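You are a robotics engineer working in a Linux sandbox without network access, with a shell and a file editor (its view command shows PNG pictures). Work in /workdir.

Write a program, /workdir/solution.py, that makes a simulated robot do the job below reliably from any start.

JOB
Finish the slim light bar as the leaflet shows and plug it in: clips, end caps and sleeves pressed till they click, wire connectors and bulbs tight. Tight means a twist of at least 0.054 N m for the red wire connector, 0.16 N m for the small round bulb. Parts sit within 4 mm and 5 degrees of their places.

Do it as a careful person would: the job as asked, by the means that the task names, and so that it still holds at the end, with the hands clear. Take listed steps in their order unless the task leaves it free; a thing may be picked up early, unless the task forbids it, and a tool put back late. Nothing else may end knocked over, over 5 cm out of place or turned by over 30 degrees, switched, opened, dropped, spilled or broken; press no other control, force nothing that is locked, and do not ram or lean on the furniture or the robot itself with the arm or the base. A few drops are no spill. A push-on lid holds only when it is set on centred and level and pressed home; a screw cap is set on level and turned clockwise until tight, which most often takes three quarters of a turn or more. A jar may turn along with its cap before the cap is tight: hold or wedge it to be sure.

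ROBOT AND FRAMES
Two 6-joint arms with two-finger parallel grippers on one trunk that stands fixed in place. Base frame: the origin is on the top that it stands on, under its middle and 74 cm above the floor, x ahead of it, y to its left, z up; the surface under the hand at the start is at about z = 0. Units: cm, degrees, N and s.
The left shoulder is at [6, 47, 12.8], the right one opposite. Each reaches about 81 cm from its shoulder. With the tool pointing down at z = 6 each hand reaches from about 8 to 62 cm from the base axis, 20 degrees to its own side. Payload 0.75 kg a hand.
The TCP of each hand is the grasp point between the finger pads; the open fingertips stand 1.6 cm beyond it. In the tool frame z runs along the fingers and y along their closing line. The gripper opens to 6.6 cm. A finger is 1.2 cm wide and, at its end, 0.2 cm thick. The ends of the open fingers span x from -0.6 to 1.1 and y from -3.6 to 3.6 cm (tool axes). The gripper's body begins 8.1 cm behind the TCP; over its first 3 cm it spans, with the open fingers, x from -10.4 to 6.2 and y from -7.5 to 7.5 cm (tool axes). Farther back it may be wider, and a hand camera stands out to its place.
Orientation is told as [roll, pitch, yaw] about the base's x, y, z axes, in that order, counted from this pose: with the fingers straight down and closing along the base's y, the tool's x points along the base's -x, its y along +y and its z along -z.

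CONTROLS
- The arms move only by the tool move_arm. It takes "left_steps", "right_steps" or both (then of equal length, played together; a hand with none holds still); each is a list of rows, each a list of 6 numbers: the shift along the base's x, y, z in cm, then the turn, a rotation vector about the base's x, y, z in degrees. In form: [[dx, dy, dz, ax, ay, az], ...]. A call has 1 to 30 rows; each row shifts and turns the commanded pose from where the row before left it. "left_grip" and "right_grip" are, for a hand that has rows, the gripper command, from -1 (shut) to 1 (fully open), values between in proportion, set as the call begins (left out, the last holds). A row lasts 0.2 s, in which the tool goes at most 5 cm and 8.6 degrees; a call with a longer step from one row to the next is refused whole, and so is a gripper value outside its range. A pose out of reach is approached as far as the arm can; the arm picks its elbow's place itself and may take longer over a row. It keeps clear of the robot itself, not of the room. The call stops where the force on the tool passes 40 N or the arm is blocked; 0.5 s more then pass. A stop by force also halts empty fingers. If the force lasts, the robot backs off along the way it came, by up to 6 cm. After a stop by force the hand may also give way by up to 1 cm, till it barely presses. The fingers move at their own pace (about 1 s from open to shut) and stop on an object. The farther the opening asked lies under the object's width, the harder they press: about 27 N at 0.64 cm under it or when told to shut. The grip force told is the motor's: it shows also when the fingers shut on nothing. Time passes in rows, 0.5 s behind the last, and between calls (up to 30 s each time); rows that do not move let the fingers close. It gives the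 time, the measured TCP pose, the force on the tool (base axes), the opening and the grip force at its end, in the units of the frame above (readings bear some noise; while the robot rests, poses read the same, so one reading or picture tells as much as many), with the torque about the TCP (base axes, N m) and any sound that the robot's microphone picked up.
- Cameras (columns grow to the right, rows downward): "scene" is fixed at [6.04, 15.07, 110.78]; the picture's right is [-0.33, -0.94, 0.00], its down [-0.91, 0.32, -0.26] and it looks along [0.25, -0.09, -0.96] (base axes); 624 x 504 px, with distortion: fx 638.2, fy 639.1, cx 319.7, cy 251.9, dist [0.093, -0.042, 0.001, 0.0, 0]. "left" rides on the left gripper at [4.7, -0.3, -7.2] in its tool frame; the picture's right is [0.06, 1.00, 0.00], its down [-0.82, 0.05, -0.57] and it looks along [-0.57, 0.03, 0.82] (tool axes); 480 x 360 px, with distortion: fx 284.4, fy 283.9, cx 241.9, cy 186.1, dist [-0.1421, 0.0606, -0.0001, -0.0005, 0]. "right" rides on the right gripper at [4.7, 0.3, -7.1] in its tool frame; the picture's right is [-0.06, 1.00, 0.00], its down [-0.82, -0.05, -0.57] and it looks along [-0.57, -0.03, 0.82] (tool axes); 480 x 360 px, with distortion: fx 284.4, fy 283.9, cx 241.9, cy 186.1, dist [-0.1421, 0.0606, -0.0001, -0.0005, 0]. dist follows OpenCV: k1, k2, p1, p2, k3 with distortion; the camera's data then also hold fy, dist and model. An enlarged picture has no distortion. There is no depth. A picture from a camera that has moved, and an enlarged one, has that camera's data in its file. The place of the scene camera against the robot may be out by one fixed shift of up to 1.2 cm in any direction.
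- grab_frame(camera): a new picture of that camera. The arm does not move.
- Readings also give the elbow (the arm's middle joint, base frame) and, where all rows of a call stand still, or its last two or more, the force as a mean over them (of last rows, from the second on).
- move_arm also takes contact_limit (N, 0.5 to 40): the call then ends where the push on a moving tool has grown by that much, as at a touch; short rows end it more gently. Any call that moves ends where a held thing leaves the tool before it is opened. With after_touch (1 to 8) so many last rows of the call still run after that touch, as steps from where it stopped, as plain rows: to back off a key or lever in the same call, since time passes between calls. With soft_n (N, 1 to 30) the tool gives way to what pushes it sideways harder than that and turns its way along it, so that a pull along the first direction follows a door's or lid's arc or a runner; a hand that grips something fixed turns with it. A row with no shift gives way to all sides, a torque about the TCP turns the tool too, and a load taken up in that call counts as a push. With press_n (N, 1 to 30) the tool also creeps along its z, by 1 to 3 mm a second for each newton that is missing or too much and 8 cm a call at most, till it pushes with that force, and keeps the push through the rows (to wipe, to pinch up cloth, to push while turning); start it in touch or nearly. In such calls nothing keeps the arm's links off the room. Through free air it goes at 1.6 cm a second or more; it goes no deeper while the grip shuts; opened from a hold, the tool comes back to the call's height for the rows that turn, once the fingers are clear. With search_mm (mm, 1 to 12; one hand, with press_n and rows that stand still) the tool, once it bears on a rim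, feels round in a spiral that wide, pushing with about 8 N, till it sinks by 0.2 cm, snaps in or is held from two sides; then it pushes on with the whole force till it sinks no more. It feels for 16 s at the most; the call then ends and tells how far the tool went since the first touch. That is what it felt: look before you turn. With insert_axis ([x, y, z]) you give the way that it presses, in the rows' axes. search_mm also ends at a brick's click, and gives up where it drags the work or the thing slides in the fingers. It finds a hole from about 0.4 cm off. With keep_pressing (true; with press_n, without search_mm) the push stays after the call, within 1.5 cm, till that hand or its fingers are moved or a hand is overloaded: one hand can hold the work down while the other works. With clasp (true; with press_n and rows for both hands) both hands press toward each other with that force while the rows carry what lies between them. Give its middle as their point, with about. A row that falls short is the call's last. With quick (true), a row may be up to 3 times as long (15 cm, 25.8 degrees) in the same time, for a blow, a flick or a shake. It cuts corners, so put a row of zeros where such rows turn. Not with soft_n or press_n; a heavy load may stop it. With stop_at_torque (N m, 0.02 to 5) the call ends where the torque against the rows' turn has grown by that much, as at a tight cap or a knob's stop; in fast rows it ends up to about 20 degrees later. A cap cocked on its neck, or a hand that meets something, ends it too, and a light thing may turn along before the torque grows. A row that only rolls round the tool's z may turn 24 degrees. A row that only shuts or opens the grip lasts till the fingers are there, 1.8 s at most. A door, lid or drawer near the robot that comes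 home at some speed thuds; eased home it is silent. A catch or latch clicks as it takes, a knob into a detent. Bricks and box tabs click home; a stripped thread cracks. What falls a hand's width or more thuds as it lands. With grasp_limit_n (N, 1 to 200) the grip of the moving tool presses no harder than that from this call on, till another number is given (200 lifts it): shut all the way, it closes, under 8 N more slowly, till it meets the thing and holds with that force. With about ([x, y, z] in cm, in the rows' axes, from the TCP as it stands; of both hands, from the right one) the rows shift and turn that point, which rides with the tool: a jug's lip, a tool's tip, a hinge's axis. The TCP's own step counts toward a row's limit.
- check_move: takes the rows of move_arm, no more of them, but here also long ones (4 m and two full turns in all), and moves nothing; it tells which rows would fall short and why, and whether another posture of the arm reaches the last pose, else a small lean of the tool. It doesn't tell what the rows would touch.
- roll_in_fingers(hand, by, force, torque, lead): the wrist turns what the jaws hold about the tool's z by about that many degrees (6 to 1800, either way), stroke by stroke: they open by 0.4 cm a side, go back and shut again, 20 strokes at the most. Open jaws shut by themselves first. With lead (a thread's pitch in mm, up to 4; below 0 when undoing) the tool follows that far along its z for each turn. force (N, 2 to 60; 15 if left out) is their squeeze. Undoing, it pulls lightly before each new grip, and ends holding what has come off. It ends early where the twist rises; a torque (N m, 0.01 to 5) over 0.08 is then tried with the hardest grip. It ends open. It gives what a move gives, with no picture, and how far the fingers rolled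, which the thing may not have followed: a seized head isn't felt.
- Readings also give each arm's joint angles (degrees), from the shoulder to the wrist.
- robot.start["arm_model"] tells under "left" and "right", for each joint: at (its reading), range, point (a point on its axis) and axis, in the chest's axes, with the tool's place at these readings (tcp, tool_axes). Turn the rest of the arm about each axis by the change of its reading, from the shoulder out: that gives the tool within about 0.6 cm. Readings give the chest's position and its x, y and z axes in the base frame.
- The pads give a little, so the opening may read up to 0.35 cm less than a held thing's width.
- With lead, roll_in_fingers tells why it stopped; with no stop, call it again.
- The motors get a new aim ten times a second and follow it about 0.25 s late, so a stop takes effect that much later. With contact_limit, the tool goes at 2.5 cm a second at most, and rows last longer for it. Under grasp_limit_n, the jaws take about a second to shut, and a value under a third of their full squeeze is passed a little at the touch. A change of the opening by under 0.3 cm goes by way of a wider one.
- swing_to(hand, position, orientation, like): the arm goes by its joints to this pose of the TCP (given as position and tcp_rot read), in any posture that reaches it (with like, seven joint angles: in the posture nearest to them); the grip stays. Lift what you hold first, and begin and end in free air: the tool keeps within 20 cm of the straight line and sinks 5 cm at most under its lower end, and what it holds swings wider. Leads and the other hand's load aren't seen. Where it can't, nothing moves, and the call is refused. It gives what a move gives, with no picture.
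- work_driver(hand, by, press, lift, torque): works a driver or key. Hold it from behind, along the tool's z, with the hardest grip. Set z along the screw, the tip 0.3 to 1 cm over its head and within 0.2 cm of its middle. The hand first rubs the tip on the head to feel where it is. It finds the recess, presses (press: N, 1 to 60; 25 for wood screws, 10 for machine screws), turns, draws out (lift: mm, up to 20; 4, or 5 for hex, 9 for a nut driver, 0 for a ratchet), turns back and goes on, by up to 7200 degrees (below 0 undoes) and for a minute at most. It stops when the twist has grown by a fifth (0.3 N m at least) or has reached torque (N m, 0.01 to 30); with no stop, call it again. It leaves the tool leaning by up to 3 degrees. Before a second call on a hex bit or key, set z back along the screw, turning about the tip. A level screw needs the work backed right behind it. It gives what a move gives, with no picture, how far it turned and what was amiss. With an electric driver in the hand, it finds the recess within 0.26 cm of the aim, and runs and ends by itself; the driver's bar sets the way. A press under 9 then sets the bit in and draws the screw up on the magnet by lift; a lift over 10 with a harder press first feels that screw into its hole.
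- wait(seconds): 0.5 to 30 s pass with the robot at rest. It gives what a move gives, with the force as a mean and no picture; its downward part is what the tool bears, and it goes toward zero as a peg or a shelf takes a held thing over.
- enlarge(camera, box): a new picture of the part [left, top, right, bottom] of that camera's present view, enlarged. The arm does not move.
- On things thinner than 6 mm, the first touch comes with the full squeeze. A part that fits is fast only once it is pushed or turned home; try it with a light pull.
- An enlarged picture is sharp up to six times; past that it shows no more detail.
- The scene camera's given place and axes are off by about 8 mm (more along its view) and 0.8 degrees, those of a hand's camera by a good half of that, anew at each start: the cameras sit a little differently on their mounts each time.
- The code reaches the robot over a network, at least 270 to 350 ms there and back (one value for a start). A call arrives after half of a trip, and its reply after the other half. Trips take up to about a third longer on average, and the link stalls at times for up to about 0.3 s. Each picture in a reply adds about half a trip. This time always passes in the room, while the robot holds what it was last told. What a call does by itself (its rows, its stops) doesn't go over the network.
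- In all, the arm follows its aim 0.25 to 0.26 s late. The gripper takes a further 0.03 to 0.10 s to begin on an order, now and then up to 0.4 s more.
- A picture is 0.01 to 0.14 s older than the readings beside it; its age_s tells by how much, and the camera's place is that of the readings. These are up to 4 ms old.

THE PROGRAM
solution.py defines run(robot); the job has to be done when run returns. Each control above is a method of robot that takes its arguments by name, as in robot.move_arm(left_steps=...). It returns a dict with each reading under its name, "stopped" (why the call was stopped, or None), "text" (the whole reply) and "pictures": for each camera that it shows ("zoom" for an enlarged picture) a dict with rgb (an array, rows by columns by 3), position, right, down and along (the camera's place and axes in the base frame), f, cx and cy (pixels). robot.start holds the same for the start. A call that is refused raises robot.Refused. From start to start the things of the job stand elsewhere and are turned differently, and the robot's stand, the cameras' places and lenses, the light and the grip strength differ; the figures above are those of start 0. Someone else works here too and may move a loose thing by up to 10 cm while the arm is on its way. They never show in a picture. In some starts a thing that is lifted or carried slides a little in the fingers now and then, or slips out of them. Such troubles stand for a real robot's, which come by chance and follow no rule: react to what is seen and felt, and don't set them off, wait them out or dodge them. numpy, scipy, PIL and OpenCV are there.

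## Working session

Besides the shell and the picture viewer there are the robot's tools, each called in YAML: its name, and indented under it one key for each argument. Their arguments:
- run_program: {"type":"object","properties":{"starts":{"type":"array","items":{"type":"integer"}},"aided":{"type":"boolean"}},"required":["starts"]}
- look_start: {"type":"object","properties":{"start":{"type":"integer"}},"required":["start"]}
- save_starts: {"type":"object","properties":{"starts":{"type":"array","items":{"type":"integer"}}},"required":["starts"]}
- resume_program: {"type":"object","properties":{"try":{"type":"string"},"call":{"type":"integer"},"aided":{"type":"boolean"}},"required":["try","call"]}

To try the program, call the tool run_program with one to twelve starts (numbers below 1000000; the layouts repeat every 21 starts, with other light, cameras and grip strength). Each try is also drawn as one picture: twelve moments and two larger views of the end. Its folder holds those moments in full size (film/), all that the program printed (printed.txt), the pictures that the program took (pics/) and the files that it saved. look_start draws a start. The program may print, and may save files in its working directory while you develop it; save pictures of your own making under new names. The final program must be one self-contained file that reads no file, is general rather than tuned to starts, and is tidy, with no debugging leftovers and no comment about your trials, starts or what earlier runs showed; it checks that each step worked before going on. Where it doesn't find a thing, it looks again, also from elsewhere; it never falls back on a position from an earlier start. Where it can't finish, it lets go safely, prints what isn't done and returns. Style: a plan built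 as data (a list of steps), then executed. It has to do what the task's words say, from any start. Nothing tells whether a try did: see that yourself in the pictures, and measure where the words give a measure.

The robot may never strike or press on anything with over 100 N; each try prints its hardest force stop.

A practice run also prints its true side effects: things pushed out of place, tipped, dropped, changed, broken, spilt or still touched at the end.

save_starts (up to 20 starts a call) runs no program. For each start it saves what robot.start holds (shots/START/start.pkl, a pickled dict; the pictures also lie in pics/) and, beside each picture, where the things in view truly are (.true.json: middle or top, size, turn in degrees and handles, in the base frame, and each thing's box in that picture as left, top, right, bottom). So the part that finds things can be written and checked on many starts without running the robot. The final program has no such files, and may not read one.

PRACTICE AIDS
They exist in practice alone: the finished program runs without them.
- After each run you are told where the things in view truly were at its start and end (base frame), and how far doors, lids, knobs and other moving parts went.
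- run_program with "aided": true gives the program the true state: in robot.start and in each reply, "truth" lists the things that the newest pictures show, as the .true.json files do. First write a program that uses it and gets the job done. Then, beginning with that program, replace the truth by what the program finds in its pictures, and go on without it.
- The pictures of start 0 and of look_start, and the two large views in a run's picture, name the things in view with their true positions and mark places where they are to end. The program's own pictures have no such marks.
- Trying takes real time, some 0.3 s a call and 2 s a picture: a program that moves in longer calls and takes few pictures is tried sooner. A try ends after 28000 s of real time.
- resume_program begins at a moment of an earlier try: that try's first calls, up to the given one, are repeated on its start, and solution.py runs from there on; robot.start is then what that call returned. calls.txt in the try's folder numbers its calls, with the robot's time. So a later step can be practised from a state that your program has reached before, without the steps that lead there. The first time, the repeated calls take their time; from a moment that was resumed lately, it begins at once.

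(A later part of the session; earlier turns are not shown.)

```bash
cd /workdir/dev; cat 00_head.py 45_kinds.py 50_arm.py
```

```text
"""Assembles the slim light bar as its leaflet shows, and plugs it in.

Units are cm, degrees and N. Poses are 4 x 4 matrices. The hands' readings are a few degrees off, so
every fine move is measured in the hand's own camera: solid models of the bar, the fingers and the
parts are fitted to the edges in the picture.
"""
import math
import re
from contextlib import suppress
from dataclasses import dataclass, replace
from functools import lru_cache
from itertools import product

import cv2
import numpy as np
from scipy.optimize import least_squares
from scipy.spatial import ConvexHull
from scipy.spatial.transform import Rotation

cv2.setNumThreads(1)


@dataclass(eq=False)
class Kind:
    """A kind of part. Its frame lies in the middle of its foot, with z up when it is fitted."""
    name: str
    count: int
    solids: list
    colour: str
    turns: int  # how many of its turns about z look alike; 0 if it is round
    rests: list  # the turns in which it may lie on the table, the usual one first
    grips: list  # (turn of the hand from closing along y, point of touch, width there, the touch's z in the tool's frame)

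    def __post_init__(self):
        self.model = placed(self.solids)
        self.points = np.vstack([solid.skin for solid in self.solids])
        bodies = [solid for solid in self.solids if isinstance(solid, Solid)]
        self.middle = np.average([body.centre for body in bodies], 0, [body.hull.volume for body in bodies]) * Z
        self.radius = np.linalg.norm(self.points - self.middle, axis=1).max()

    def resting(self, x, y, ground, yaw=0, rest=0):
        rotation = turn_z(yaw) @ turn(self.rests[rest])
        lowest = ((self.points - self.middle) @ rotation[2]).min()
        return pose((x, y, ground - lowest), rotation) @ pose(-self.middle)


UPRIGHT, FLAT, ON_END, ACROSS = (0, 0, 0), (90, 0, 0), (0, 90, 0), (0, 0, 90)
PEERING = (0, -20, 0)  # the camera then sees past a bulb's globe to its screw
CLIP = Kind("clip", 2, [box(span(0, 1.19), span(0, 0.69), (0.63, 1.9)),
                        *(box((0.41 * side, 1.16 * side), span(0, 0.66), (0, 0.63)) for side in (-1, 1))],
            "yellow", 2, [UPRIGHT, FLAT, ON_END], [(ACROSS, 1.35 * Z, 2.4, 0.95), (UPRIGHT, 1.35 * Z, 1.4, 0.95)])
CONNECTOR = Kind("connector", 2, [Round(0, 0, (0, 0.8), 0.67, 0.66, rims=(True, False)),
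                                  Round(0, 0, (0.8, 2.22), 0.68, 0.465, weight=0.4, rims=(False, False)),
                                  Round(0, 0, (2.22, 2.4), 0.42, 0.338, rims=(False, True))],
                 "red", 0, [UPRIGHT, (95, 0, 0)], [(UPRIGHT, 0.9 * Z, 1.3, 0.9)])
CAP = Kind("end cap", 2, [box(span(0, 2.89), span(0, 0.79), (1.5, 3.6)), box(span(0, 0.5), span(0, 0.79), (0.73, 1.5)),
                          *(box((0.5 * side, 2.89 * side), span(0, 0.79), (0, 1.5)) for side in (-1, 1))],
           "grey", 2, [UPRIGHT, FLAT],
           [(UPRIGHT, 2.4 * Z, 1.6, 0.3), (ACROSS, 2.4 * Z, 5.8, 0.3), (FLAT, (1.1, 0, 1.8), 3.6, 0.9)])
COVER = Kind("cover", 1, [box(span(0, 2.9), span(0, 23.19), (0, 3.6)), *(Mark([(0, y, 3.601)], 1.88, 2) for y in SOCKETS)],
             "brass", 2, [UPRIGHT], [(ACROSS, 2.3 * Z, 5.8, 0.3)])
SLEEVE = Kind("sleeve", 4, [Tube(0, 0, (0, 2.19), 2.475)], "yellow", 0, [UPRIGHT], [(UPRIGHT, 1.4 * Z, 4.95, 0.8)])
BULB = Kind("bulb", 4, [Ball((0, 0, 5.31), 2.58), Round(0, 0, (0.24, 2.14), 1.255, rims=(True, False)),
                        Round(0, 0, (2.14, 3.4), 1.21, 1.74), Round(0, 0, (0, 0.24), 0.5, weight=0)],
            "grey", 0, [UPRIGHT, (78, 0, 0)], [(PEERING, 5.31 * Z, 5.16, 0.3)])
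PLUG = Kind("plug", 1, [Pebble(span(0, 0.85), span(0, 1.235), (1.59, 1.88), 0.08),
                        Pebble(span(0, 0.75), span(0, 1.145), (1.6, 3.48), 0.28),
                        Pebble(span(0, 0.53), span(0, 0.77), (3.2, 4.98), 0.17),
                        *(Pebble(span(0, 0.62), span(0, 0.87), span(z, 0.08), 0.06, 24) for z in (3.88, 4.23, 4.58)),
                        *(Pebble(span(0, 0.31), span(y, 0.06), (0, 1.65), 0.03) for y in (-0.637, 0.637))],
            "grey", 2, [ON_END], [(UPRIGHT, 2.65 * Z, 2.24, 1.0)])
KINDS = (COVER, BULB, SLEEVE, PLUG, CAP, CLIP, CONNECTOR)  # the big ones hide the small ones, so they are sought first

# The leaflet leans back from its lower edge, on a stand.
LEAFLET = placed([Solid([(x + d, y, z) for d in (0, 0.1) for y in (-21, 21) for x, z in ((0, 0.1), (14.7, 25.8))])])
LEAFLET_ROOM = [box((x, 26), span(0, 21.2), (0, min(1.76 * (x + 1.5), 26)), 0) for x in np.arange(0, 15, 1.5)]


# ---------------------------------------------------------------- an arm: kinematics, calibration, moves

class Trouble(Exception):
    """A step did not go as planned."""


class Linkage:
    """Joints: swivel, shoulder, elbow, forearm roll, wrist pitch, wrist roll."""
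    LOWER = np.array([-170, -95, 17, -165, 8, -168])
    UPPER = np.array([170, 67, 170, 165, 123, 168])
    CRANK = 11.31  # the upper arm's line leads the shoulder's angle by this much
    BALLS = np.array([(0.2, 3.45, -1.8, 3.9), (0.2, -3.45, -1.8, 3.9), (0, 3.7, -7.3, 5.9), (0, -3.7, -7.3, 5.9),
                      (-8.4, 0, -11.9, 4.5), (0, 0, -15.3, 6.7)])  # the hand, as the robot keeps it clear of itself

    def __init__(self, model, chest):
        points = np.array(model["point"], float) + chest
        self.shoulder = points[1]
        self.upper, self.fore = length(points[3] - points[1]), length(points[5] - points[3])
        self.hand = length(np.add(model["tcp"], chest) - points[5])
        self.posts = np.array([(*self.shoulder[:2], 2.5, 10), (*self.shoulder[:2], 10.9, 4.2), (0, 0, 4.3, 3.1)])

    def chain(self, q):
        """Elbow, wrist and the tool's pose."""
        swivel = turn_z(q[0])
        elbow = self.shoulder + swivel @ turn_y(q[1] + self.CRANK)[:, 2] * self.upper
        forearm = swivel @ turn_y(q[1] + q[2])
        wrist = elbow + forearm[:, 2] * self.fore
        axes = forearm @ turn_z(q[3]) @ turn_y(q[4]) @ turn_z(q[5])
        return elbow, wrist, pose(wrist + axes[:, 2] * self.hand, axes)

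    def tool(self, q):
        return self.chain(q)[2]

    def joints(self, tool):
        """The elbow-up posture; a pose out of reach gives the straight arm."""
        way = tool[:3, 3] - self.hand * tool[:3, 2] - self.shoulder
        cosine = (way @ way - self.upper ** 2 - self.fore ** 2) / (2 * self.upper * self.fore)
        bend = math.acos(np.clip(cosine, -1, 1))
        lean = math.atan2(length(way[:2]), way[2]) - math.atan2(self.fore * math.sin(bend),
                                                                 self.upper + self.fore * math.cos(bend))
        m = (turn_z(heading(way)) @ turn_y(math.degrees(lean + bend))).T @ tool[:3, :3]
        return np.array([heading(way), math.degrees(lean) - self.CRANK, math.degrees(bend) + self.CRANK,
                         heading(m[:, 2]), angle_between(m[:, 2], Z), heading((-m[2, 0], m[2, 1]))])

    def slopes(self, q):
        tool = self.tool(q)
        return np.column_stack([step_to(self.tool(q + step), tool) * 1e3 for step in np.eye(6) * 1e-3])

    def allows(self, q, spare=0):
        return bool(np.all(q > self.LOWER + spare) and np.all(q < self.UPPER - spare))

    def clearance(self, q):
        """How much nearer the robot lets the hand come to the arm's foot or to the trunk."""
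        ways = carry(self.tool(q), self.BALLS[:, :3])[:, None] - self.posts[:, :3]
        ways[..., 2] = ways[..., 2].clip(0)
        return (np.linalg.norm(ways, axis=2) - self.BALLS[:, 3:] - self.posts[:, 3]).min()


def read_pose(reply, side):
    axes = Rotation.from_euler("xyz", reply[side + "_tcp_rot"], degrees=True).as_matrix() @ DOWN
    return pose(reply[side + "_position"], axes)


class Calibration:
    """Where the hand truly is in the bar's frame, learnt from pictures of the bar and the fingers.

    The unknowns are the joints' offsets, the camera's mount, the base's pose and the sag of two joints.
    """
    SPREAD = np.r_[0.6, 0.6, 0.7, 2, 2, 2, 0.45, 0.45, 0.45, 0.4, 0.4, 0.4, 2, 2, 0.2, 0.25, 0.25, 1, 0.3, 0.3]
    local = np.eye(4)  # what the last picture added to that; it holds near where that was taken

    def __init__(self, linkage, mount, base):
        self.linkage, self.told_mount, self.rough_base = linkage, mount, base
        self.x = np.zeros(len(self.SPREAD))
        self.covariance = np.diag(self.SPREAD ** 2)
        self.records = []

    def offsets(self, q, x):
        sag = np.sin(np.radians([q[1] + q[2], q[1] + q[2] + q[4]]))
        return x[:6] + (0, 0, x[18] * sag[0], 0, x[19] * sag[1], 0)

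    def base(self, x=None):
        return self.local @ self.rough_base @ motion((self.x if x is None else x)[12:18])

    def mount(self, x=None):
        return self.told_mount @ motion((self.x if x is None else x)[6:12])

    def tool(self, q, x=None):
        x = self.x if x is None else x
        return self.base(x) @ self.linkage.tool(q + self.offsets(q, x))

    def camera(self, q, x=None):
        """The camera's pose at these joint readings; with none, its pose in the tool's frame."""
        return self.mount(x) if q is None else self.tool(q, x) @ self.mount(x)

    def joints(self, tool):
        q = self.linkage.joints(inverse(self.base()) @ tool)
        return q - self.offsets(q - self.x[:6], self.x)

    def slopes(self, q):
        back = inverse(self.camera(q))
        return np.column_stack([six_of(back @ self.camera(q, self.x + step)) * 1e3
                                for step in np.eye(len(self.x)) * 1e-3])

    def doubt(self, q, floor=(0.05, 0.15)):
        """A basis for what the camera's pose may be off by, as a motion of the bar's frame."""
        slopes = self.slopes(q)
        spread = slopes @ self.covariance @ slopes.T + np.diag(np.repeat(floor, 3) ** 2)
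        return adjoint(self.camera(q)) @ np.linalg.cholesky(spread)

    def learn(self, q, fit):
        """Takes in a fit that was made from the camera pose which this calibration gave."""
        camera = inverse(fit.frame) @ self.camera(q)
        information = adjoint(camera).T @ fit.information @ adjoint(camera)
        floor = np.diag(np.repeat((0.015, 0.05), 3) ** 2)
        self.local = np.eye(4)
        spread = 2 * np.linalg.inv(information + 1e-4 * np.eye(6)) + floor
        self.records.append([q, camera, np.linalg.inv(np.linalg.cholesky(spread)), None])
        for _ in range(3):
            normal, pull = np.diag(self.SPREAD ** -2.0), -self.x / self.SPREAD ** 2
            for record in self.records:
                q, camera, scale, slopes = record
                if slopes is None or len(self.records) < 8:
                    slopes = record[3] = scale @ self.slopes(q)
                miss = scale @ six_of(inverse(self.camera(q)) @ camera)
                trust = 1 / (1 + miss @ miss / 20)
                normal, pull = normal + trust * slopes.T @ slopes, pull + trust * slopes.T @ miss
            self.covariance = np.linalg.inv(normal)
            self.x = self.x + self.covariance @ pull

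    def anchor(self, q, fit):
        """Learns from a fit of the bar, and goes wholly by it from now on."""
        camera = inverse(fit.frame) @ self.camera(q)
        self.learn(q, fit)
        self.local = camera @ inverse(self.camera(q))


class Arm:
    """Moves one arm by its joints.

    The joints are soft and rub, so each comes to rest short of its command. That is fed forward, and
    what is still missed corrects the estimate of the commanded pose, which the robot does not tell.
    """
    OPEN = 6.6
    STROKE = 150  # the wrist rolls this far to either side
    FRICTION = 0.055  # N m that it takes to roll the empty hand
    GIVE = np.array([0.3, 0.43, 0.21, 2.0, 1.2, 2.0])  # degrees that each joint yields to 1 N m
    LEARNING = np.array([0.6, 0.6, 0.6, 0.4, 0.4, 0.4])

    def __init__(self, robot, side):
        self.robot, self.side = robot, side
        self.sign = 1 if side == "left" else -1
        self.linkage = Linkage(robot.start["arm_model"][side], np.array(robot.start["chest position"]))
        self.told_mount = inverse(read_pose(robot.start, side)) @ Picture(robot.start["pictures"][side]).told
        self.calibration = None
        self.tints = None
        self.part, self.hold = None, None  # what the fingers hold, and its pose in the tool's frame
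        self.clearness = 0  # how well the last picture showed that
        self.taken = None  # the tool's pose when it was gripped
        self.shunned = []  # poses of the tool at which a grasp has failed
        self.clicked = False  # whether the last sound was that of a latch that took
        self.latches = 0  # how many were heard to take, less those heard to let go
        self.take(robot.start)
        self.find_aim()

    def take(self, reply):
        self.q = self.linkage.joints(read_pose(reply, self.side))
        self.gap = reply[self.side + "_finger_gap"]
        self.force = np.array(reply.get(self.side + "_mean force", reply[self.side + "_force"]))
        self.reply = self.listen(reply)

    def listen(self, reply):
        for sound in re.findall("snap|click|pop", str(reply.get("heard"))):
            self.clicked = sound != "pop"
            self.latches += 1 if self.clicked else -1
        return reply

    @property
    def tool(self):
        return self.calibration.tool(self.q)

    @property
    def held(self):
        return self.tool @ self.hold

    def joints(self, tool):
        return np.clip(self.calibration.joints(tool), Linkage.LOWER + 1, Linkage.UPPER - 1)

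    def sag(self, q):
        """How far the joints' commands lie from their readings to bear the arm's weight."""
        angles = np.radians([q[1] + Linkage.CRANK, q[1] + q[2], q[3], q[4]])
        (upper, fore, roll, pitch), (_, fore_up, roll_up, pitch_up) = np.sin(angles), np.cos(angles)
        return np.array([0, -1.1 * upper - 0.68 * fore, -0.34 * fore, 2 * fore * roll * pitch,
                         -fore_up * pitch - fore * roll_up * pitch_up, 0])

    def play(self, q):
        """How far friction keeps each joint behind its command."""
        return np.array([0.13, 0.76 + 0.63 * math.sin(math.radians(q[1] + Linkage.CRANK)), 0.39, 0.1, 0.17, 0.22])

    def strain(self, q, force, at=0):
        """How far the joints yield when the hand pushes with this force, so far back from the TCP."""
        slopes = self.linkage.slopes(q)
        lever = slopes[:3] + np.cross(np.radians(slopes[3:].T), -at * self.linkage.tool(q)[:3, 2]).T
        return self.GIVE * np.degrees(force @ lever) / 100

    def find_aim(self):
        """Reckons the commanded pose from the motors' load."""
        self.aim = self.linkage.tool(self.q + self.sag(self.q) + self.strain(self.q, -self.force, self.linkage.hand))

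    def send(self, rows, gap=None, **options):
        if gap is not None:
            options[self.side + "_grip"] = float(np.clip(2 * gap / self.OPEN - 1, -1, 1))
        try:
            self.take(self.robot.move_arm(**{self.side + "_steps": np.array(rows, float).tolist()}, **options))
            reason = self.reply["stopped"] or next((key for key in self.reply if "out of reach" in key), None)
        except self.robot.Refused as refusal:
            reason = f"refused: {refusal}"
        if reason:
            self.find_aim()
            raise Trouble(f"the {self.side} arm did not finish a move: {reason}")

    def command(self, aims, **options):
        """Sends these joint commands, one to a row where they lie near enough."""
        rows, pace = [], 3 if options.get("quick") else 1
        for q in aims:
            aim = self.linkage.tool(q)
            row = step_to(aim, self.aim)
            count = math.ceil(max(length(row[:3]) / 4.9, length(row[3:]) / 8.5 / pace, 1))
            rows += [row / count] * count
            self.aim = aim
        for first in range(0, len(rows), 30):
            self.send(rows[first:first + 30], **options)

    def leading(self, path, strain=0):
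        """The joint commands for a path of joint readings, after one that takes up the play."""
        aims, run = [], np.zeros(6)
        for before, q in zip([self.q, *path], path):
            run = np.where((q - before) * run >= 0, run + q - before, q - before)
            lead = self.sag(q) + np.clip((run + strain) / 0.03, -1, 1) * self.play(q)
            aims += [q + lead] if aims else [before + lead, q + lead]
        return aims

    def follow(self, path, **options):
        """Goes through these joint readings. At the end the joints are unloaded, so that they do not creep on."""
        aims, end = self.leading(path), path[-1]
        self.command(aims + aims[-1:] * 2 + [end + self.sag(end)], **options)
        short = step_to(self.linkage.tool(self.q), self.linkage.tool(end))
        if length(short[:3]) > 2.5 or length(short[3:]) > 6:
            LOG("   short", self.q - end)
            self.find_aim()
            raise Trouble("the arm did not get where it was sent")
        miss = step_to(self.linkage.tool(end + self.LEARNING * np.clip(self.q - end, -1, 1)), self.linkage.tool(end))
        self.aim = turned(shifted(self.aim, miss[:3]), miss[3:])
        LOG("   follow", step_to(self.tool, self.calibration.tool(end)) if self.calibration else "", self.force)

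    def push(self, tool, force):
        """Sinks toward a pose, pushes down there with a force, and lets up."""
        end = self.joints(tool)
        strain = self.strain(end, -force * Z)
        aims = self.leading(self.line(tool, 0.25), strain)
        pushing = aims[-1] + strain
        aims += list(np.linspace(aims[-1], pushing, 2 + int(force / 4))[1:]) + [pushing] * 2
        with suppress(Trouble):  # friction counts toward the force limit, so a firm push may end in a stop
            self.command(aims + [end + self.sag(end)])

    def roll(self, tool, end, force=0, quick=False):
        """Turns the wrist to this reading with the hand at this pose, pushing down with a force."""
        q = self.joints(tool)
        q = q + self.sag(q) + self.strain(q, -force * Z)
        angles = np.linspace(self.q[5], end, math.ceil(abs(end - self.q[5]) / (24 if quick else 8.4)) + 1)
        self.command([np.r_[q[:5], angle] for angle in angles], quick=quick)

    def twist(self):
        """The torque against a clockwise turn, with the wrist's own friction in it."""
        return -np.array(self.reply[self.side + "_ft_torque"]) @ self.linkage.tool(self.q)[:3, 2]

    def line(self, tool, step=1.5, start=None):
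        """Joint readings along a straight line, from the present pose unless another is given."""
        start = self.tool if start is None else start
        way = step_to(tool, start)
        count = math.ceil(max(length(way[:3]) / step, length(way[3:]) / 8, 1))
        return [self.joints(turned(shifted(start, way[:3] * k / count), way[3:] * k / count))
                for k in range(1, count + 1)]

    def grip(self, gap, squeeze=200):
        self.send([np.zeros(6)], gap, grasp_limit_n=squeeze)

    def look(self):
        """A picture from the hand's camera."""
        picture = Picture(self.listen(self.robot.grab_frame(camera=self.side))["pictures"][self.side])
        picture.q, picture.tints = self.q, self.tints
        if self.calibration:
            picture.camera = self.calibration.camera(self.q)
            picture.screens = moved(fingers(self.gap) + self.load(), inverse(self.calibration.mount()))
        return picture

    def load(self):
        """A model of what the fingers hold, in the tool's frame."""
        return moved(self.part.kind.model, self.hold) if self.part else []

    def points(self):
        points = hand_points(round(self.gap, 1))
        return np.vstack([points, carry(self.hold, self.part.kind.points)]) if self.part else points
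```

```bash
cd /workdir/dev; cat 65_grasp.py 68_plan.py 80_run.py full.py res.py e21.py devrun.py mk.sh; cat 40_models.py 55_bar.py
```

```text
# ---------------------------------------------------------------- choosing grasps and ways

def backed(tool, distance):
    return tool @ pose((0, 0, -distance))


def within_reach(arm, tool, bend=30):
    """The pose, drawn toward the shoulder as far as the arm needs to reach it with its elbow bent."""
    inward = unit((carry(arm.calibration.base(), arm.linkage.shoulder) - tool[:3, 3]) * (1, 1, 0))
    for _ in range(60):
        if arm.joints(tool)[2] > bend:
            break
        tool = shifted(tool, 0.5 * inward)
    return tool


@dataclass(eq=False)
class Grasp:
    frame: np.ndarray  # the tool's pose in the part's frame
    width: float
    cost: float = 0

    @property
    def opening(self):
        return round(min(self.width + 1.2, Arm.OPEN), 1)


@lru_cache
def grasps(kind):
    """All ways to hold a part, the best first: leaning about the closing line, and less deep near the table."""
    found = []
    for rank, (way, touch, width, depth) in enumerate(kind.grips):
        for lean, back in product(range(-150, 151, 5), np.linspace(0, 1.35 - depth, 4)):
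            frame = pose(touch, turn(way) @ turn_y(lean) @ DOWN) @ pose((-PAD_X, 0, -depth - back))
            found.append(Grasp(frame, width, 0.5 * rank + abs(lean) / 8 + 3 * back))
    return sorted(found, key=lambda grasp: grasp.cost)


def spins(kind, frame):
    """The poses of a part that look like this one."""
    return [frame @ pose(rotation=turn_z(yaw)) for yaw in range(0, 360, 360 // (kind.turns or 24))]


def effort(arm, relief, tool, gap, rise):
    """How awkward a pose is for the hand, which must also be able to rise from it; inf if it won't do."""
    tilt, roll = angle_between(tool[:3, 2], -Z), abs(math.degrees(math.asin(tool[2, 1])))
    if tilt > 65 or roll > 30:
        return math.inf
    cost = (tilt / 40) ** 2 + (roll / 10) ** 2
    for weight, height in ((0.3, rise), (1, 0)):
        q = arm.joints(shifted(tool, height * Z))
        if not arm.linkage.allows(q, 3):
            return math.inf
        cost += weight * ((max(55 - q[2], 0) / 12) ** 2 + abs(q[5]) / 300 + max(q[2] - 150, 0) / 10)
    room = arm.linkage.clearance(q)
    if room < 0.3:
        return math.inf
    cost += 4 * max(2 - room, 0) + 8 * sum(length(step_to(tool, bad) / (3, 3, 3, 25, 25, 25)) < 1 for bad in arm.shunned)
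    points = carry(tool, hand_points(gap))
    cost += 6 * (relief.headroom(carry(tool, SIGHT), 0.3) < 0)
    for margin, penalty in ((1.2, 0), (0.6, 0.5), (0.3, 2), (0, 8)):
        if relief.headroom(points, margin) > 0.1:
            return cost + penalty
    return math.inf


class Stop:
    """Poses that will all do for a part, with room for the hand to rise from them."""

    def __init__(self, relief, frames, rise=3):
        self.relief, self.frames, self.rise = relief, frames, rise
        self.known = {}

    def easiest(self, arm, grasp):
        """The pose that the hand holds most easily: (effort, pose)."""
        if (arm, grasp) not in self.known:
            efforts = [effort(arm, self.relief, frame @ grasp.frame, grasp.opening, self.rise) for frame in self.frames]
            self.known[arm, grasp] = min(efforts), self.frames[np.argmin(efforts)]
        return self.known[arm, grasp]


@dataclass
class Carry:
    """One arm takes a part from one pose to another, and the carry after it takes it on from there."""
    cost: float  # of the whole way on
    arm: Arm = None
    grasp: Grasp = None
    start: np.ndarray = None
    end: np.ndarray = None
    after: "Carry" = None


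def best_carry(arms, kind, start, onward, limit=60):
    """The cheapest way from a stop by one of the others, each given with the carry that leads on from it."""
    best = Carry(limit)
    for grasp, arm, (stop, after) in product(grasps(kind), arms, onward):
        cost = grasp.cost + (after.cost + 4 if after else 0)
        if cost < best.cost:
            taking, first = start.easiest(arm, grasp)
            if cost + taking < best.cost:
                giving, last = stop.easiest(arm, grasp)
                if cost + taking + giving < best.cost:
                    best = Carry(cost + taking + giving, arm, grasp, first, last, after)
    return best


def eased(start, end, linkage):
    """Joint readings from one posture to another, gathering and losing speed gently."""
    distance = length(linkage.tool(end)[:3, 3] - linkage.tool(start)[:3, 3])
    count = int(max(np.abs(end - start).max() / 5.2, distance / 3)) + 2
    return [start + (end - start) * (0.5 - 0.5 * math.cos(math.pi * k / count)) for k in range(1, count + 1)]


def way_to(arm, relief, goal):
    """Joint readings that take the hand to the goal, rising as far as the things between need."""
    start, points, best = arm.tool, arm.points(), (math.inf, None)

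    def lack(path, margin, room):
        return max([0] + [room - relief.headroom(carry(arm.calibration.tool(q), points), margin) for q in path])
    low = min(start[2, 3], goal[2, 3])
    for height in [-math.inf, *np.arange(low + 2, low + 24, 2)]:
        a, b = (end if height <= end[2, 3] else within_reach(arm, shifted(end, (height - end[2, 3]) * Z))
                for end in (start, goal))
        middle = eased(arm.joints(a), arm.joints(b), arm.linkage)
        ends = [arm.line(a, 2.5) if a is not start else [], arm.line(goal, 2.5, b) if b is not goal else []]
        want = (lack(middle, 2, 1.5) + lack(ends[0][1:], 0.3, -0.5) + lack(ends[1], 0.3, -0.5)
                + max(0, *(0.2 - arm.linkage.clearance(q) for q in middle)))
        if want < best[0] - 0.05:
            best = want, ends[0] + middle + ends[1]
        if not want:
            break
    return best[1]


# ---------------------------------------------------------------- the plan

@dataclass(frozen=True)
class Thread:
    pitch: float
    run: float  # degrees that it takes, about, to screw it down
    squeeze: float  # the grip for turning; it slips before the thread can come to harm
    torque: float  # N m that count as tight


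@dataclass(frozen=True)
class Step:
    kind: Kind
    place: tuple  # where the part's foot is once it has been pushed home
    entry: float  # how far over that place it first meets the bar
    pushes: tuple = ()  # the forces that are tried in turn whenever it does not go on
    clicks: bool = False
    thread: Thread = None


FIRM, LIGHT = (0, 4, 9, 14, 18, 24), (0, 0, 3, 6)
PLAN = [*(Step(CLIP, (0, y, PLATE_TOP), 0.45, FIRM, clicks=True) for y in SEATS),
        *(Step(CONNECTOR, (0, y, 3.4), 0.85, LIGHT, thread=Thread(0.2, 735, 20, 0.054)) for y in WIRES),
        *(Step(CAP, (0, y, PLATE_TOP), 1.0, FIRM, clicks=True) for y in ENDS),
        Step(COVER, (0, 0, PLINTH_TOP), 3.84),
        *(Step(SLEEVE, (0, y, 5.7), 2.2, FIRM, clicks=True) for y in SOCKETS),
        *(Step(BULB, (0, y, 6.2), 1.7, LIGHT, thread=Thread(0.36, 715, 16, 0.16)) for y in SOCKETS[::-1]),
        Step(PLUG, tuple(OUTLET - 1.6 * Z), 1.6, FIRM, clicks=True)]


def run(robot):
    worker = Worker(robot)
    try:
        worker.prepare()
        worker.execute(PLAN)
    except Trouble as trouble:
        print("Stopped:", trouble)
    worker.withdraw()
    for step in worker.undone(PLAN):
        print(f"Not done: the {step.kind.name} at {step.place[1]:.0f} cm along the bar.")
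    if worker.unheard > 0:
        print("Not done: a latch let go and was not heard to take again.")
    elif not worker.undone(PLAN):
        print("The light bar is assembled and plugged in.")
real_run=run
def run(robot):
    robot=Logged(robot); DEV['t0']=time.time()
    try:
        if RESUME:
            w=restore('/workdir/runs/%s/cp_%d.pkl'%RESUME[:2]); w.execute(PLAN[:RESUME[2]]); w.withdraw()
        else: real_run(robot)
    except (Trouble,TimeoutError) as e: print('not done',repr(e))
    LOG('END real %.0f'%(time.time()-DEV['t0']))
RESUME=('048_start34',6,7)
def run(robot):
    robot=Logged(robot); DEV['t0']=time.time()
    w=Worker(robot)
    try: w.prepare(); w.execute(PLAN[4:7])
    except (Trouble,TimeoutError) as e: print('not done',repr(e))
    LOG('END real %.0f'%(time.time()-DEV['t0']))


# ---- development harness
import pickle, time, os, copy, io, sys
np.set_printoptions(precision=2, suppress=True, linewidth=200)
DEV={}
def LOG(*a):
    r=DEV.get('robot')
    if not r: return print(*a)
    if 'f' not in DEV: DEV['f']=open('log.txt','w')
    print('%d %.0fs'%(r.n,r.t),*a,file=DEV['f'],flush=True)
def TRUTH(w,part,frame):
    r=DEV.get('robot')
    if not r or not r.truth: return ''
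    if 'origin' not in DEV:
        p=[t for t in r.start['truth'] if 'plug' in t['name']]
        if not p: return ''
        DEV['origin']=np.array(p[0]['centre'][:2]+[0])+(12.2,31.4,0)
    tt=[t for t in r.truth if part.kind.name in t['name'] and 'centre' in t]
    if not tt: return 'no truth'
    c=carry(frame,(0,0,part.kind.points[:,2].max()/2))+DEV['origin']
    t=min(tt,key=lambda t:length(c-t['centre']))
    return 'true-est %s yaw %.1f/%.1f tilt %.1f/%.1f'%(t['centre']-c,t.get('yaw',0),heading(frame[:,0]),t.get('tilt',0),angle_between(frame[:3,2],Z))
class Logged:
    def __init__(s, robot):
        s._r=robot; s.start=robot.start; s.Refused=robot.Refused; s.n=0; s.t=0; s.truth=robot.start.get('truth'); DEV['robot']=s
    def __getattr__(s, name):
        f=getattr(s._r,name)
        def call(**kw):
            if time.time()>DEV.get('limit',1e18): raise TimeoutError()
            r=f(**kw); s.n+=1; s.t=r.get('t',s.t)
            if 'truth' in r: s.truth=r['truth']
            if 'calls' not in DEV: DEV['calls']=open('calls.pkl','wb'); pickle.dump(('start',{},{k:v for k,v in s.start.items() if k not in('pictures','text')}),DEV['calls'])
            pickle.dump((name,kw,{k:v for k,v in r.items() if k not in('pictures','text')}),DEV['calls']); DEV['calls'].flush()
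            odd={k:v for k,v in r.items() if not k.startswith(('left','right','chest')) and k not in('t','text','pictures','truth','taken') and v is not None}
            odd={k:v for k,v in odd.items() if not k.startswith(('stops so','stopped in'))}
            if odd: LOG('      >>',name,odd)
            return r
        return call
SHARED={k.name:k for k in KINDS}
class P(pickle.Pickler):
    def persistent_id(s,o):
        if isinstance(o,Kind): return o.name
        if isinstance(o,Logged): return 'robot'
        if isinstance(o,Step) and o in PLAN: return 'step %d'%PLAN.index(o)
        if isinstance(o,type) and o.__name__ in globals() and globals()[o.__name__] is o: return 'class '+o.__name__
class U(pickle.Unpickler):
    def persistent_load(s,i): return DEV.get('robot') if i=='robot' else PLAN[int(i[5:])] if i.startswith('step ') else globals()[i[6:]] if i.startswith('class ') else SHARED[i]
def checkpoint(w,name):
    r=DEV['robot']
    with open('cp_%s.pkl'%name,'wb') as f: P(f).dump((w,r.n,DEV.get('origin')))
    LOG('checkpoint',name,'call',r.n)
def restore(path):
    w,n,o=U(open(path,'rb')).load(); r=DEV.get('robot')
    if o is not None: DEV['origin']=o
    if not hasattr(w,'fitted'):
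        w.fitted={}; w.unheard=0
        for step in PLAN:
            for p in w.table.of(step.kind,'fitted'):
                if length((p.middle-step.place)[:2])<1: w.fitted[step]=p
        w.finished=set(w.fitted)
        for a in w.arms: a.latches=0; a.clicked=False
        w.arms[0].latches=len(w.latching())
    if r:
        r.n=n
        for a in w.arms:
            if a.side+'_position' in r.start: a.take(r.start)
    return w
def PARTS(w):
    return ''.join('\n      %s %s %.2f %s'%(p.kind.name,p.middle,p.trust,TRUTH(w,p,p.frame)) for p in w.table.parts)
def SHOW(tag,pic,model,T,others=()):
    r=DEV.get('robot')
    if not r: return
    k=2 if tag=='bar' else 3; im=(255*(pic.rgb/255)**0.75).astype(np.uint8); im=cv2.resize(im,None,fx=k,fy=k,interpolation=cv2.INTER_CUBIC)
    o=Outline(pic,model,T,others,spacing=3); px=pic.project(carry(T,o.points))
    for u,v in px: cv2.circle(im,(int(((u+.5)*k-.5)*16),int(((v+.5)*k-.5)*16)),14,(0,255,0),-1,cv2.LINE_AA,4)
    if len(px):
        c=(px.min(0)+px.max(0))/2*k; h=max((px.max(0)-px.min(0)).max()*k/2+50,150); a=np.maximum(c-(h*1.33,h),0).astype(int); b=(c+(h*1.33,h)).astype(int); im=im[a[1]:b[1],a[0]:b[0]]
    os.makedirs('ov',exist_ok=True); cv2.imwrite('ov/%03d_%s.jpg'%(r.n,tag),im[...,::-1],[1,92])
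def say(r):
    return ' | '.join(l for l in r['text'].split('\n') if not l.startswith(('left_','right_','chest','t:','left joints','right joints')))
def near(name,y):
    return min([x for x in DEV['robot'].truth if name in x['name'] and 'centre' in x] or [dict(centre=[0,0,0],yaw=0)],key=lambda x:length(np.subtract(x['centre'][:2],(DEV['origin'][0],DEV['origin'][1]+y))))
def ROUTE(c):
    if not c.arm: return 'INF'
    out=[]; tot=c.cost
    while c:
        g=c.grasp.frame; out.append('%s%d%s'%(c.arm.side[0].upper(),angle_between(g[:3,2],-Z)+.5,'' if abs(g[2,0])<.01 else 'u' if g[2,0]>0 else 'd')); c=c.after
    return '%s(%.0f)'%('+'.join(out),tot)
def BEGIN(w,step,n):
    k=PLAN.index(step)
    if not n: checkpoint(w,str(k)); DEV['limit']=time.time()+(1500 if step.kind in (COVER,PLUG) else 1100)
    LOG('STEP',k,step.kind.name,np.array(step.place),'try',n,'real %.0f'%(time.time()-DEV['t0']))
def TRACE(e):
    import traceback
    return e if isinstance(e,Trouble) else traceback.format_exc()
#!/bin/bash
cd /workdir/dev; cat "$@" > ../solution.py; python3 -m py_compile ../solution.py && date


# ---------------------------------------------------------------- the kit and the fingers

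# The bar's frame lies on the table under the channel's middle; y runs along it, away from the outlet.
BOARD_TOP, PLINTH_TOP, PLATE_TOP, SEAT_TOP, SOCKET_TOP, OUTLET_TOP = 0.92, 2.09, 2.33, 2.77, 7.9, 5.08
SOCKETS = (17.25, 5.75, -5.75, -17.25)
SEATS = (0.0, -21.21)
WIRES = (11.5, -11.5)
ENDS = (24.15, -24.15)
OUTLET = np.array([0.4, -31.82, OUTLET_TOP])
RINGS = (2.2, 10.5, 18.8, 27.1)


def span(middle, half):
    return middle - half, middle + half


BOARD = [box((-14.46, 15.45), (-39.96, 35.92), (0, BOARD_TOP)),
         *(Round(9.99, y, (BOARD_TOP, 2.29), 1.89) for y in RINGS),
         *(Mark([(9.99, y, 2.29)], 1.36) for y in RINGS)]
FRAME = [box(span(0, 3.38), (-35, 26.18), (BOARD_TOP, PLINTH_TOP)),
         box(span(OUTLET[0], 2.66), span(OUTLET[1], 2.66), (PLINTH_TOP, OUTLET_TOP)),
         rectangle(span(OUTLET[0], 1.8), span(OUTLET[1], 1.8), OUTLET_TOP, 2),
         Mark([OUTLET - 1.085 * X], 0.22, 2),
         *(rectangle(span(OUTLET[0], 0.385), span(OUTLET[1] + y, 0.115), OUTLET_TOP, 2) for y in (-0.635, 0.635)),
         *(Round(0, y, (PLATE_TOP, SOCKET_TOP), 1.685, weight=2) for y in SOCKETS),
         *(Mark([(0, y, SOCKET_TOP)], 1.48, 2) for y in SOCKETS)]
CHANNEL = [rectangle(span(0, 2.53), span(0, 24.98), PLATE_TOP, 0.5),
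           *(box(span(x, 0.05), span(0, 23.05), (PLATE_TOP, 3.05), 0) for x in (-2.53, 2.53)),
           *(Round(x, y, (PLATE_TOP, 3.32), 0.295) for x in (-1.7, 1.7) for y in ENDS),
           *(box(span(x, 0.125), span(y, 1.03), (PLATE_TOP, SEAT_TOP)) for x in (-1.362, 1.362) for y in SEATS),
           *(box(span(x, 0.36), span(y + d, 0.133), (PLATE_TOP, SEAT_TOP))
             for x in (-0.875, 0.875) for y in SEATS for d in (-0.896, 0.896))]

# A finger in the tool's frame, with the gripper shut.
FINGER = np.array([(0.84, 0, 1.55), (0.84, 0.15, 1.55), (-0.15, 0, 1.55), (-0.15, 0.15, 1.55),
                   (1.95, 0.56, -4.1), (1.95, 2.71, -4.1), (-2.2, 0.56, -4.1), (-2.2, 2.71, -4.1)])
PAD_X = 0.3  # the pads' middle lies so far toward the camera
FINGERS = {side: Solid(FINGER * (1, side, 1)) for side in (-1, 1)}
KNUCKLES = {side: box((-3, 2.75), (0.56 * side, 3.6 * side), (-6.5, -4.1), 0) for side in (-1, 1)}


def fingers(gap):
    return [(part[side], pose((0, side * gap / 2, 0))) for side in (-1, 1) for part in (FINGERS, KNUCKLES)]


def finger_outline(gap):
    """The fingers' edges that stand against the background in the hand's camera."""
    lines = [FINGER[[1, 5]], FINGER[[0, 2, 6]]]
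    return placed([Mark((line + (0, gap / 2, 0)) * (1, side, 1)) for line in lines for side in (-1, 1)])


BODY = np.vstack([solid.skin for solid in (box((-3.6, 3.6), (-7.5, 7.5), (-11.1, -8.1)),
                                           box((-10.4, 6.2), (-3.2, 3.2), (-13, -8.1)),
                                           box((3.2, 6.2), (-2.2, 2.2), (-8.1, -6.9)),
                                           box((-4, 4), (-4, 4), (-23, -11)))])
SIGHT = np.linspace((4.7, 0, -7.2), (1.8, 0, -0.5), 10)  # the way from the camera toward the fingertips


@lru_cache(maxsize=50)
def hand_points(gap):
    return np.vstack([BODY] + [carry(frame, solid.skin) for solid, frame in fingers(gap)])


# ---------------------------------------------------------------- finding the bar

def from_above(picture, image, grid, height):
    """The image as it lies on a surface over this grid of (x, y), and where the picture shows that surface."""
    points = carry(inverse(picture.camera), np.dstack([grid, np.broadcast_to(height, grid.shape[:2])]))
    pixels = picture.project(points)
    return sampled(image, pixels), picture.shows(points) & (sampled(picture.clear(), pixels) > 0.5)


def surface_tints(pictures):
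    """The chroma of the wood and of the board in the pictures of one camera."""
    grid = np.dstack(np.meshgrid(np.arange(-28.0, 17), np.arange(-44.0, 45), indexing="ij"))
    on_board = np.all((grid > BOARD[0].corners.min(0)[:2]) & (grid < BOARD[0].corners.max(0)[:2]), -1)
    views = [from_above(picture, picture.chroma(), grid, BOARD_TOP * on_board) for picture in pictures]
    return [np.median(np.vstack([chroma[seen & where] for chroma, seen in views]), 0)
            for where in (~on_board, on_board & (grid[..., 0] > 4))]


def rough_bar(pictures):
    """The bar's frame in the robot's base: where its board covers the most blue."""
    xs, ys = np.arange(0.0, 75), np.arange(-65.0, 65)
    total, count = 0, 0
    for picture in pictures:
        blue = (picture.smooth[..., 2] - picture.smooth[..., 0]) / (picture.smooth.sum(2) + 30)
        blue, seen = from_above(picture, blue, np.dstack(np.meshgrid(xs, ys, indexing="ij")), BOARD_TOP)
        total, count = total + blue * seen, count + seen
    blue = total / np.maximum(count, 1)
    low, high = np.percentile(blue[count > 0], (25, 92))
    blue = np.clip((blue - low) / (high - low) - 0.4, -0.4, 0.6) * (count > 0)
    grid = np.dstack(np.meshgrid(np.arange(-30.0, 31), np.arange(-50.0, 51), indexing="ij"))
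    best = []
    for yaw in range(-10, 11):
        own = grid @ turn_z(yaw)[:2, :2]
        inside = np.all((own > BOARD[0].corners.min(0)[:2]) & (own < BOARD[0].corners.max(0)[:2]), -1)
        score = cv2.filter2D(blue, -1, inside / inside.sum(), borderType=cv2.BORDER_CONSTANT)
        i, j = np.unravel_index(score.argmax(), score.shape)
        best.append((score[i, j] - 0.0005 * yaw ** 2, xs[i], ys[j], yaw))
    _, x, y, yaw = max(best)
    return pose((x, y, 0), turn_z(yaw))
```

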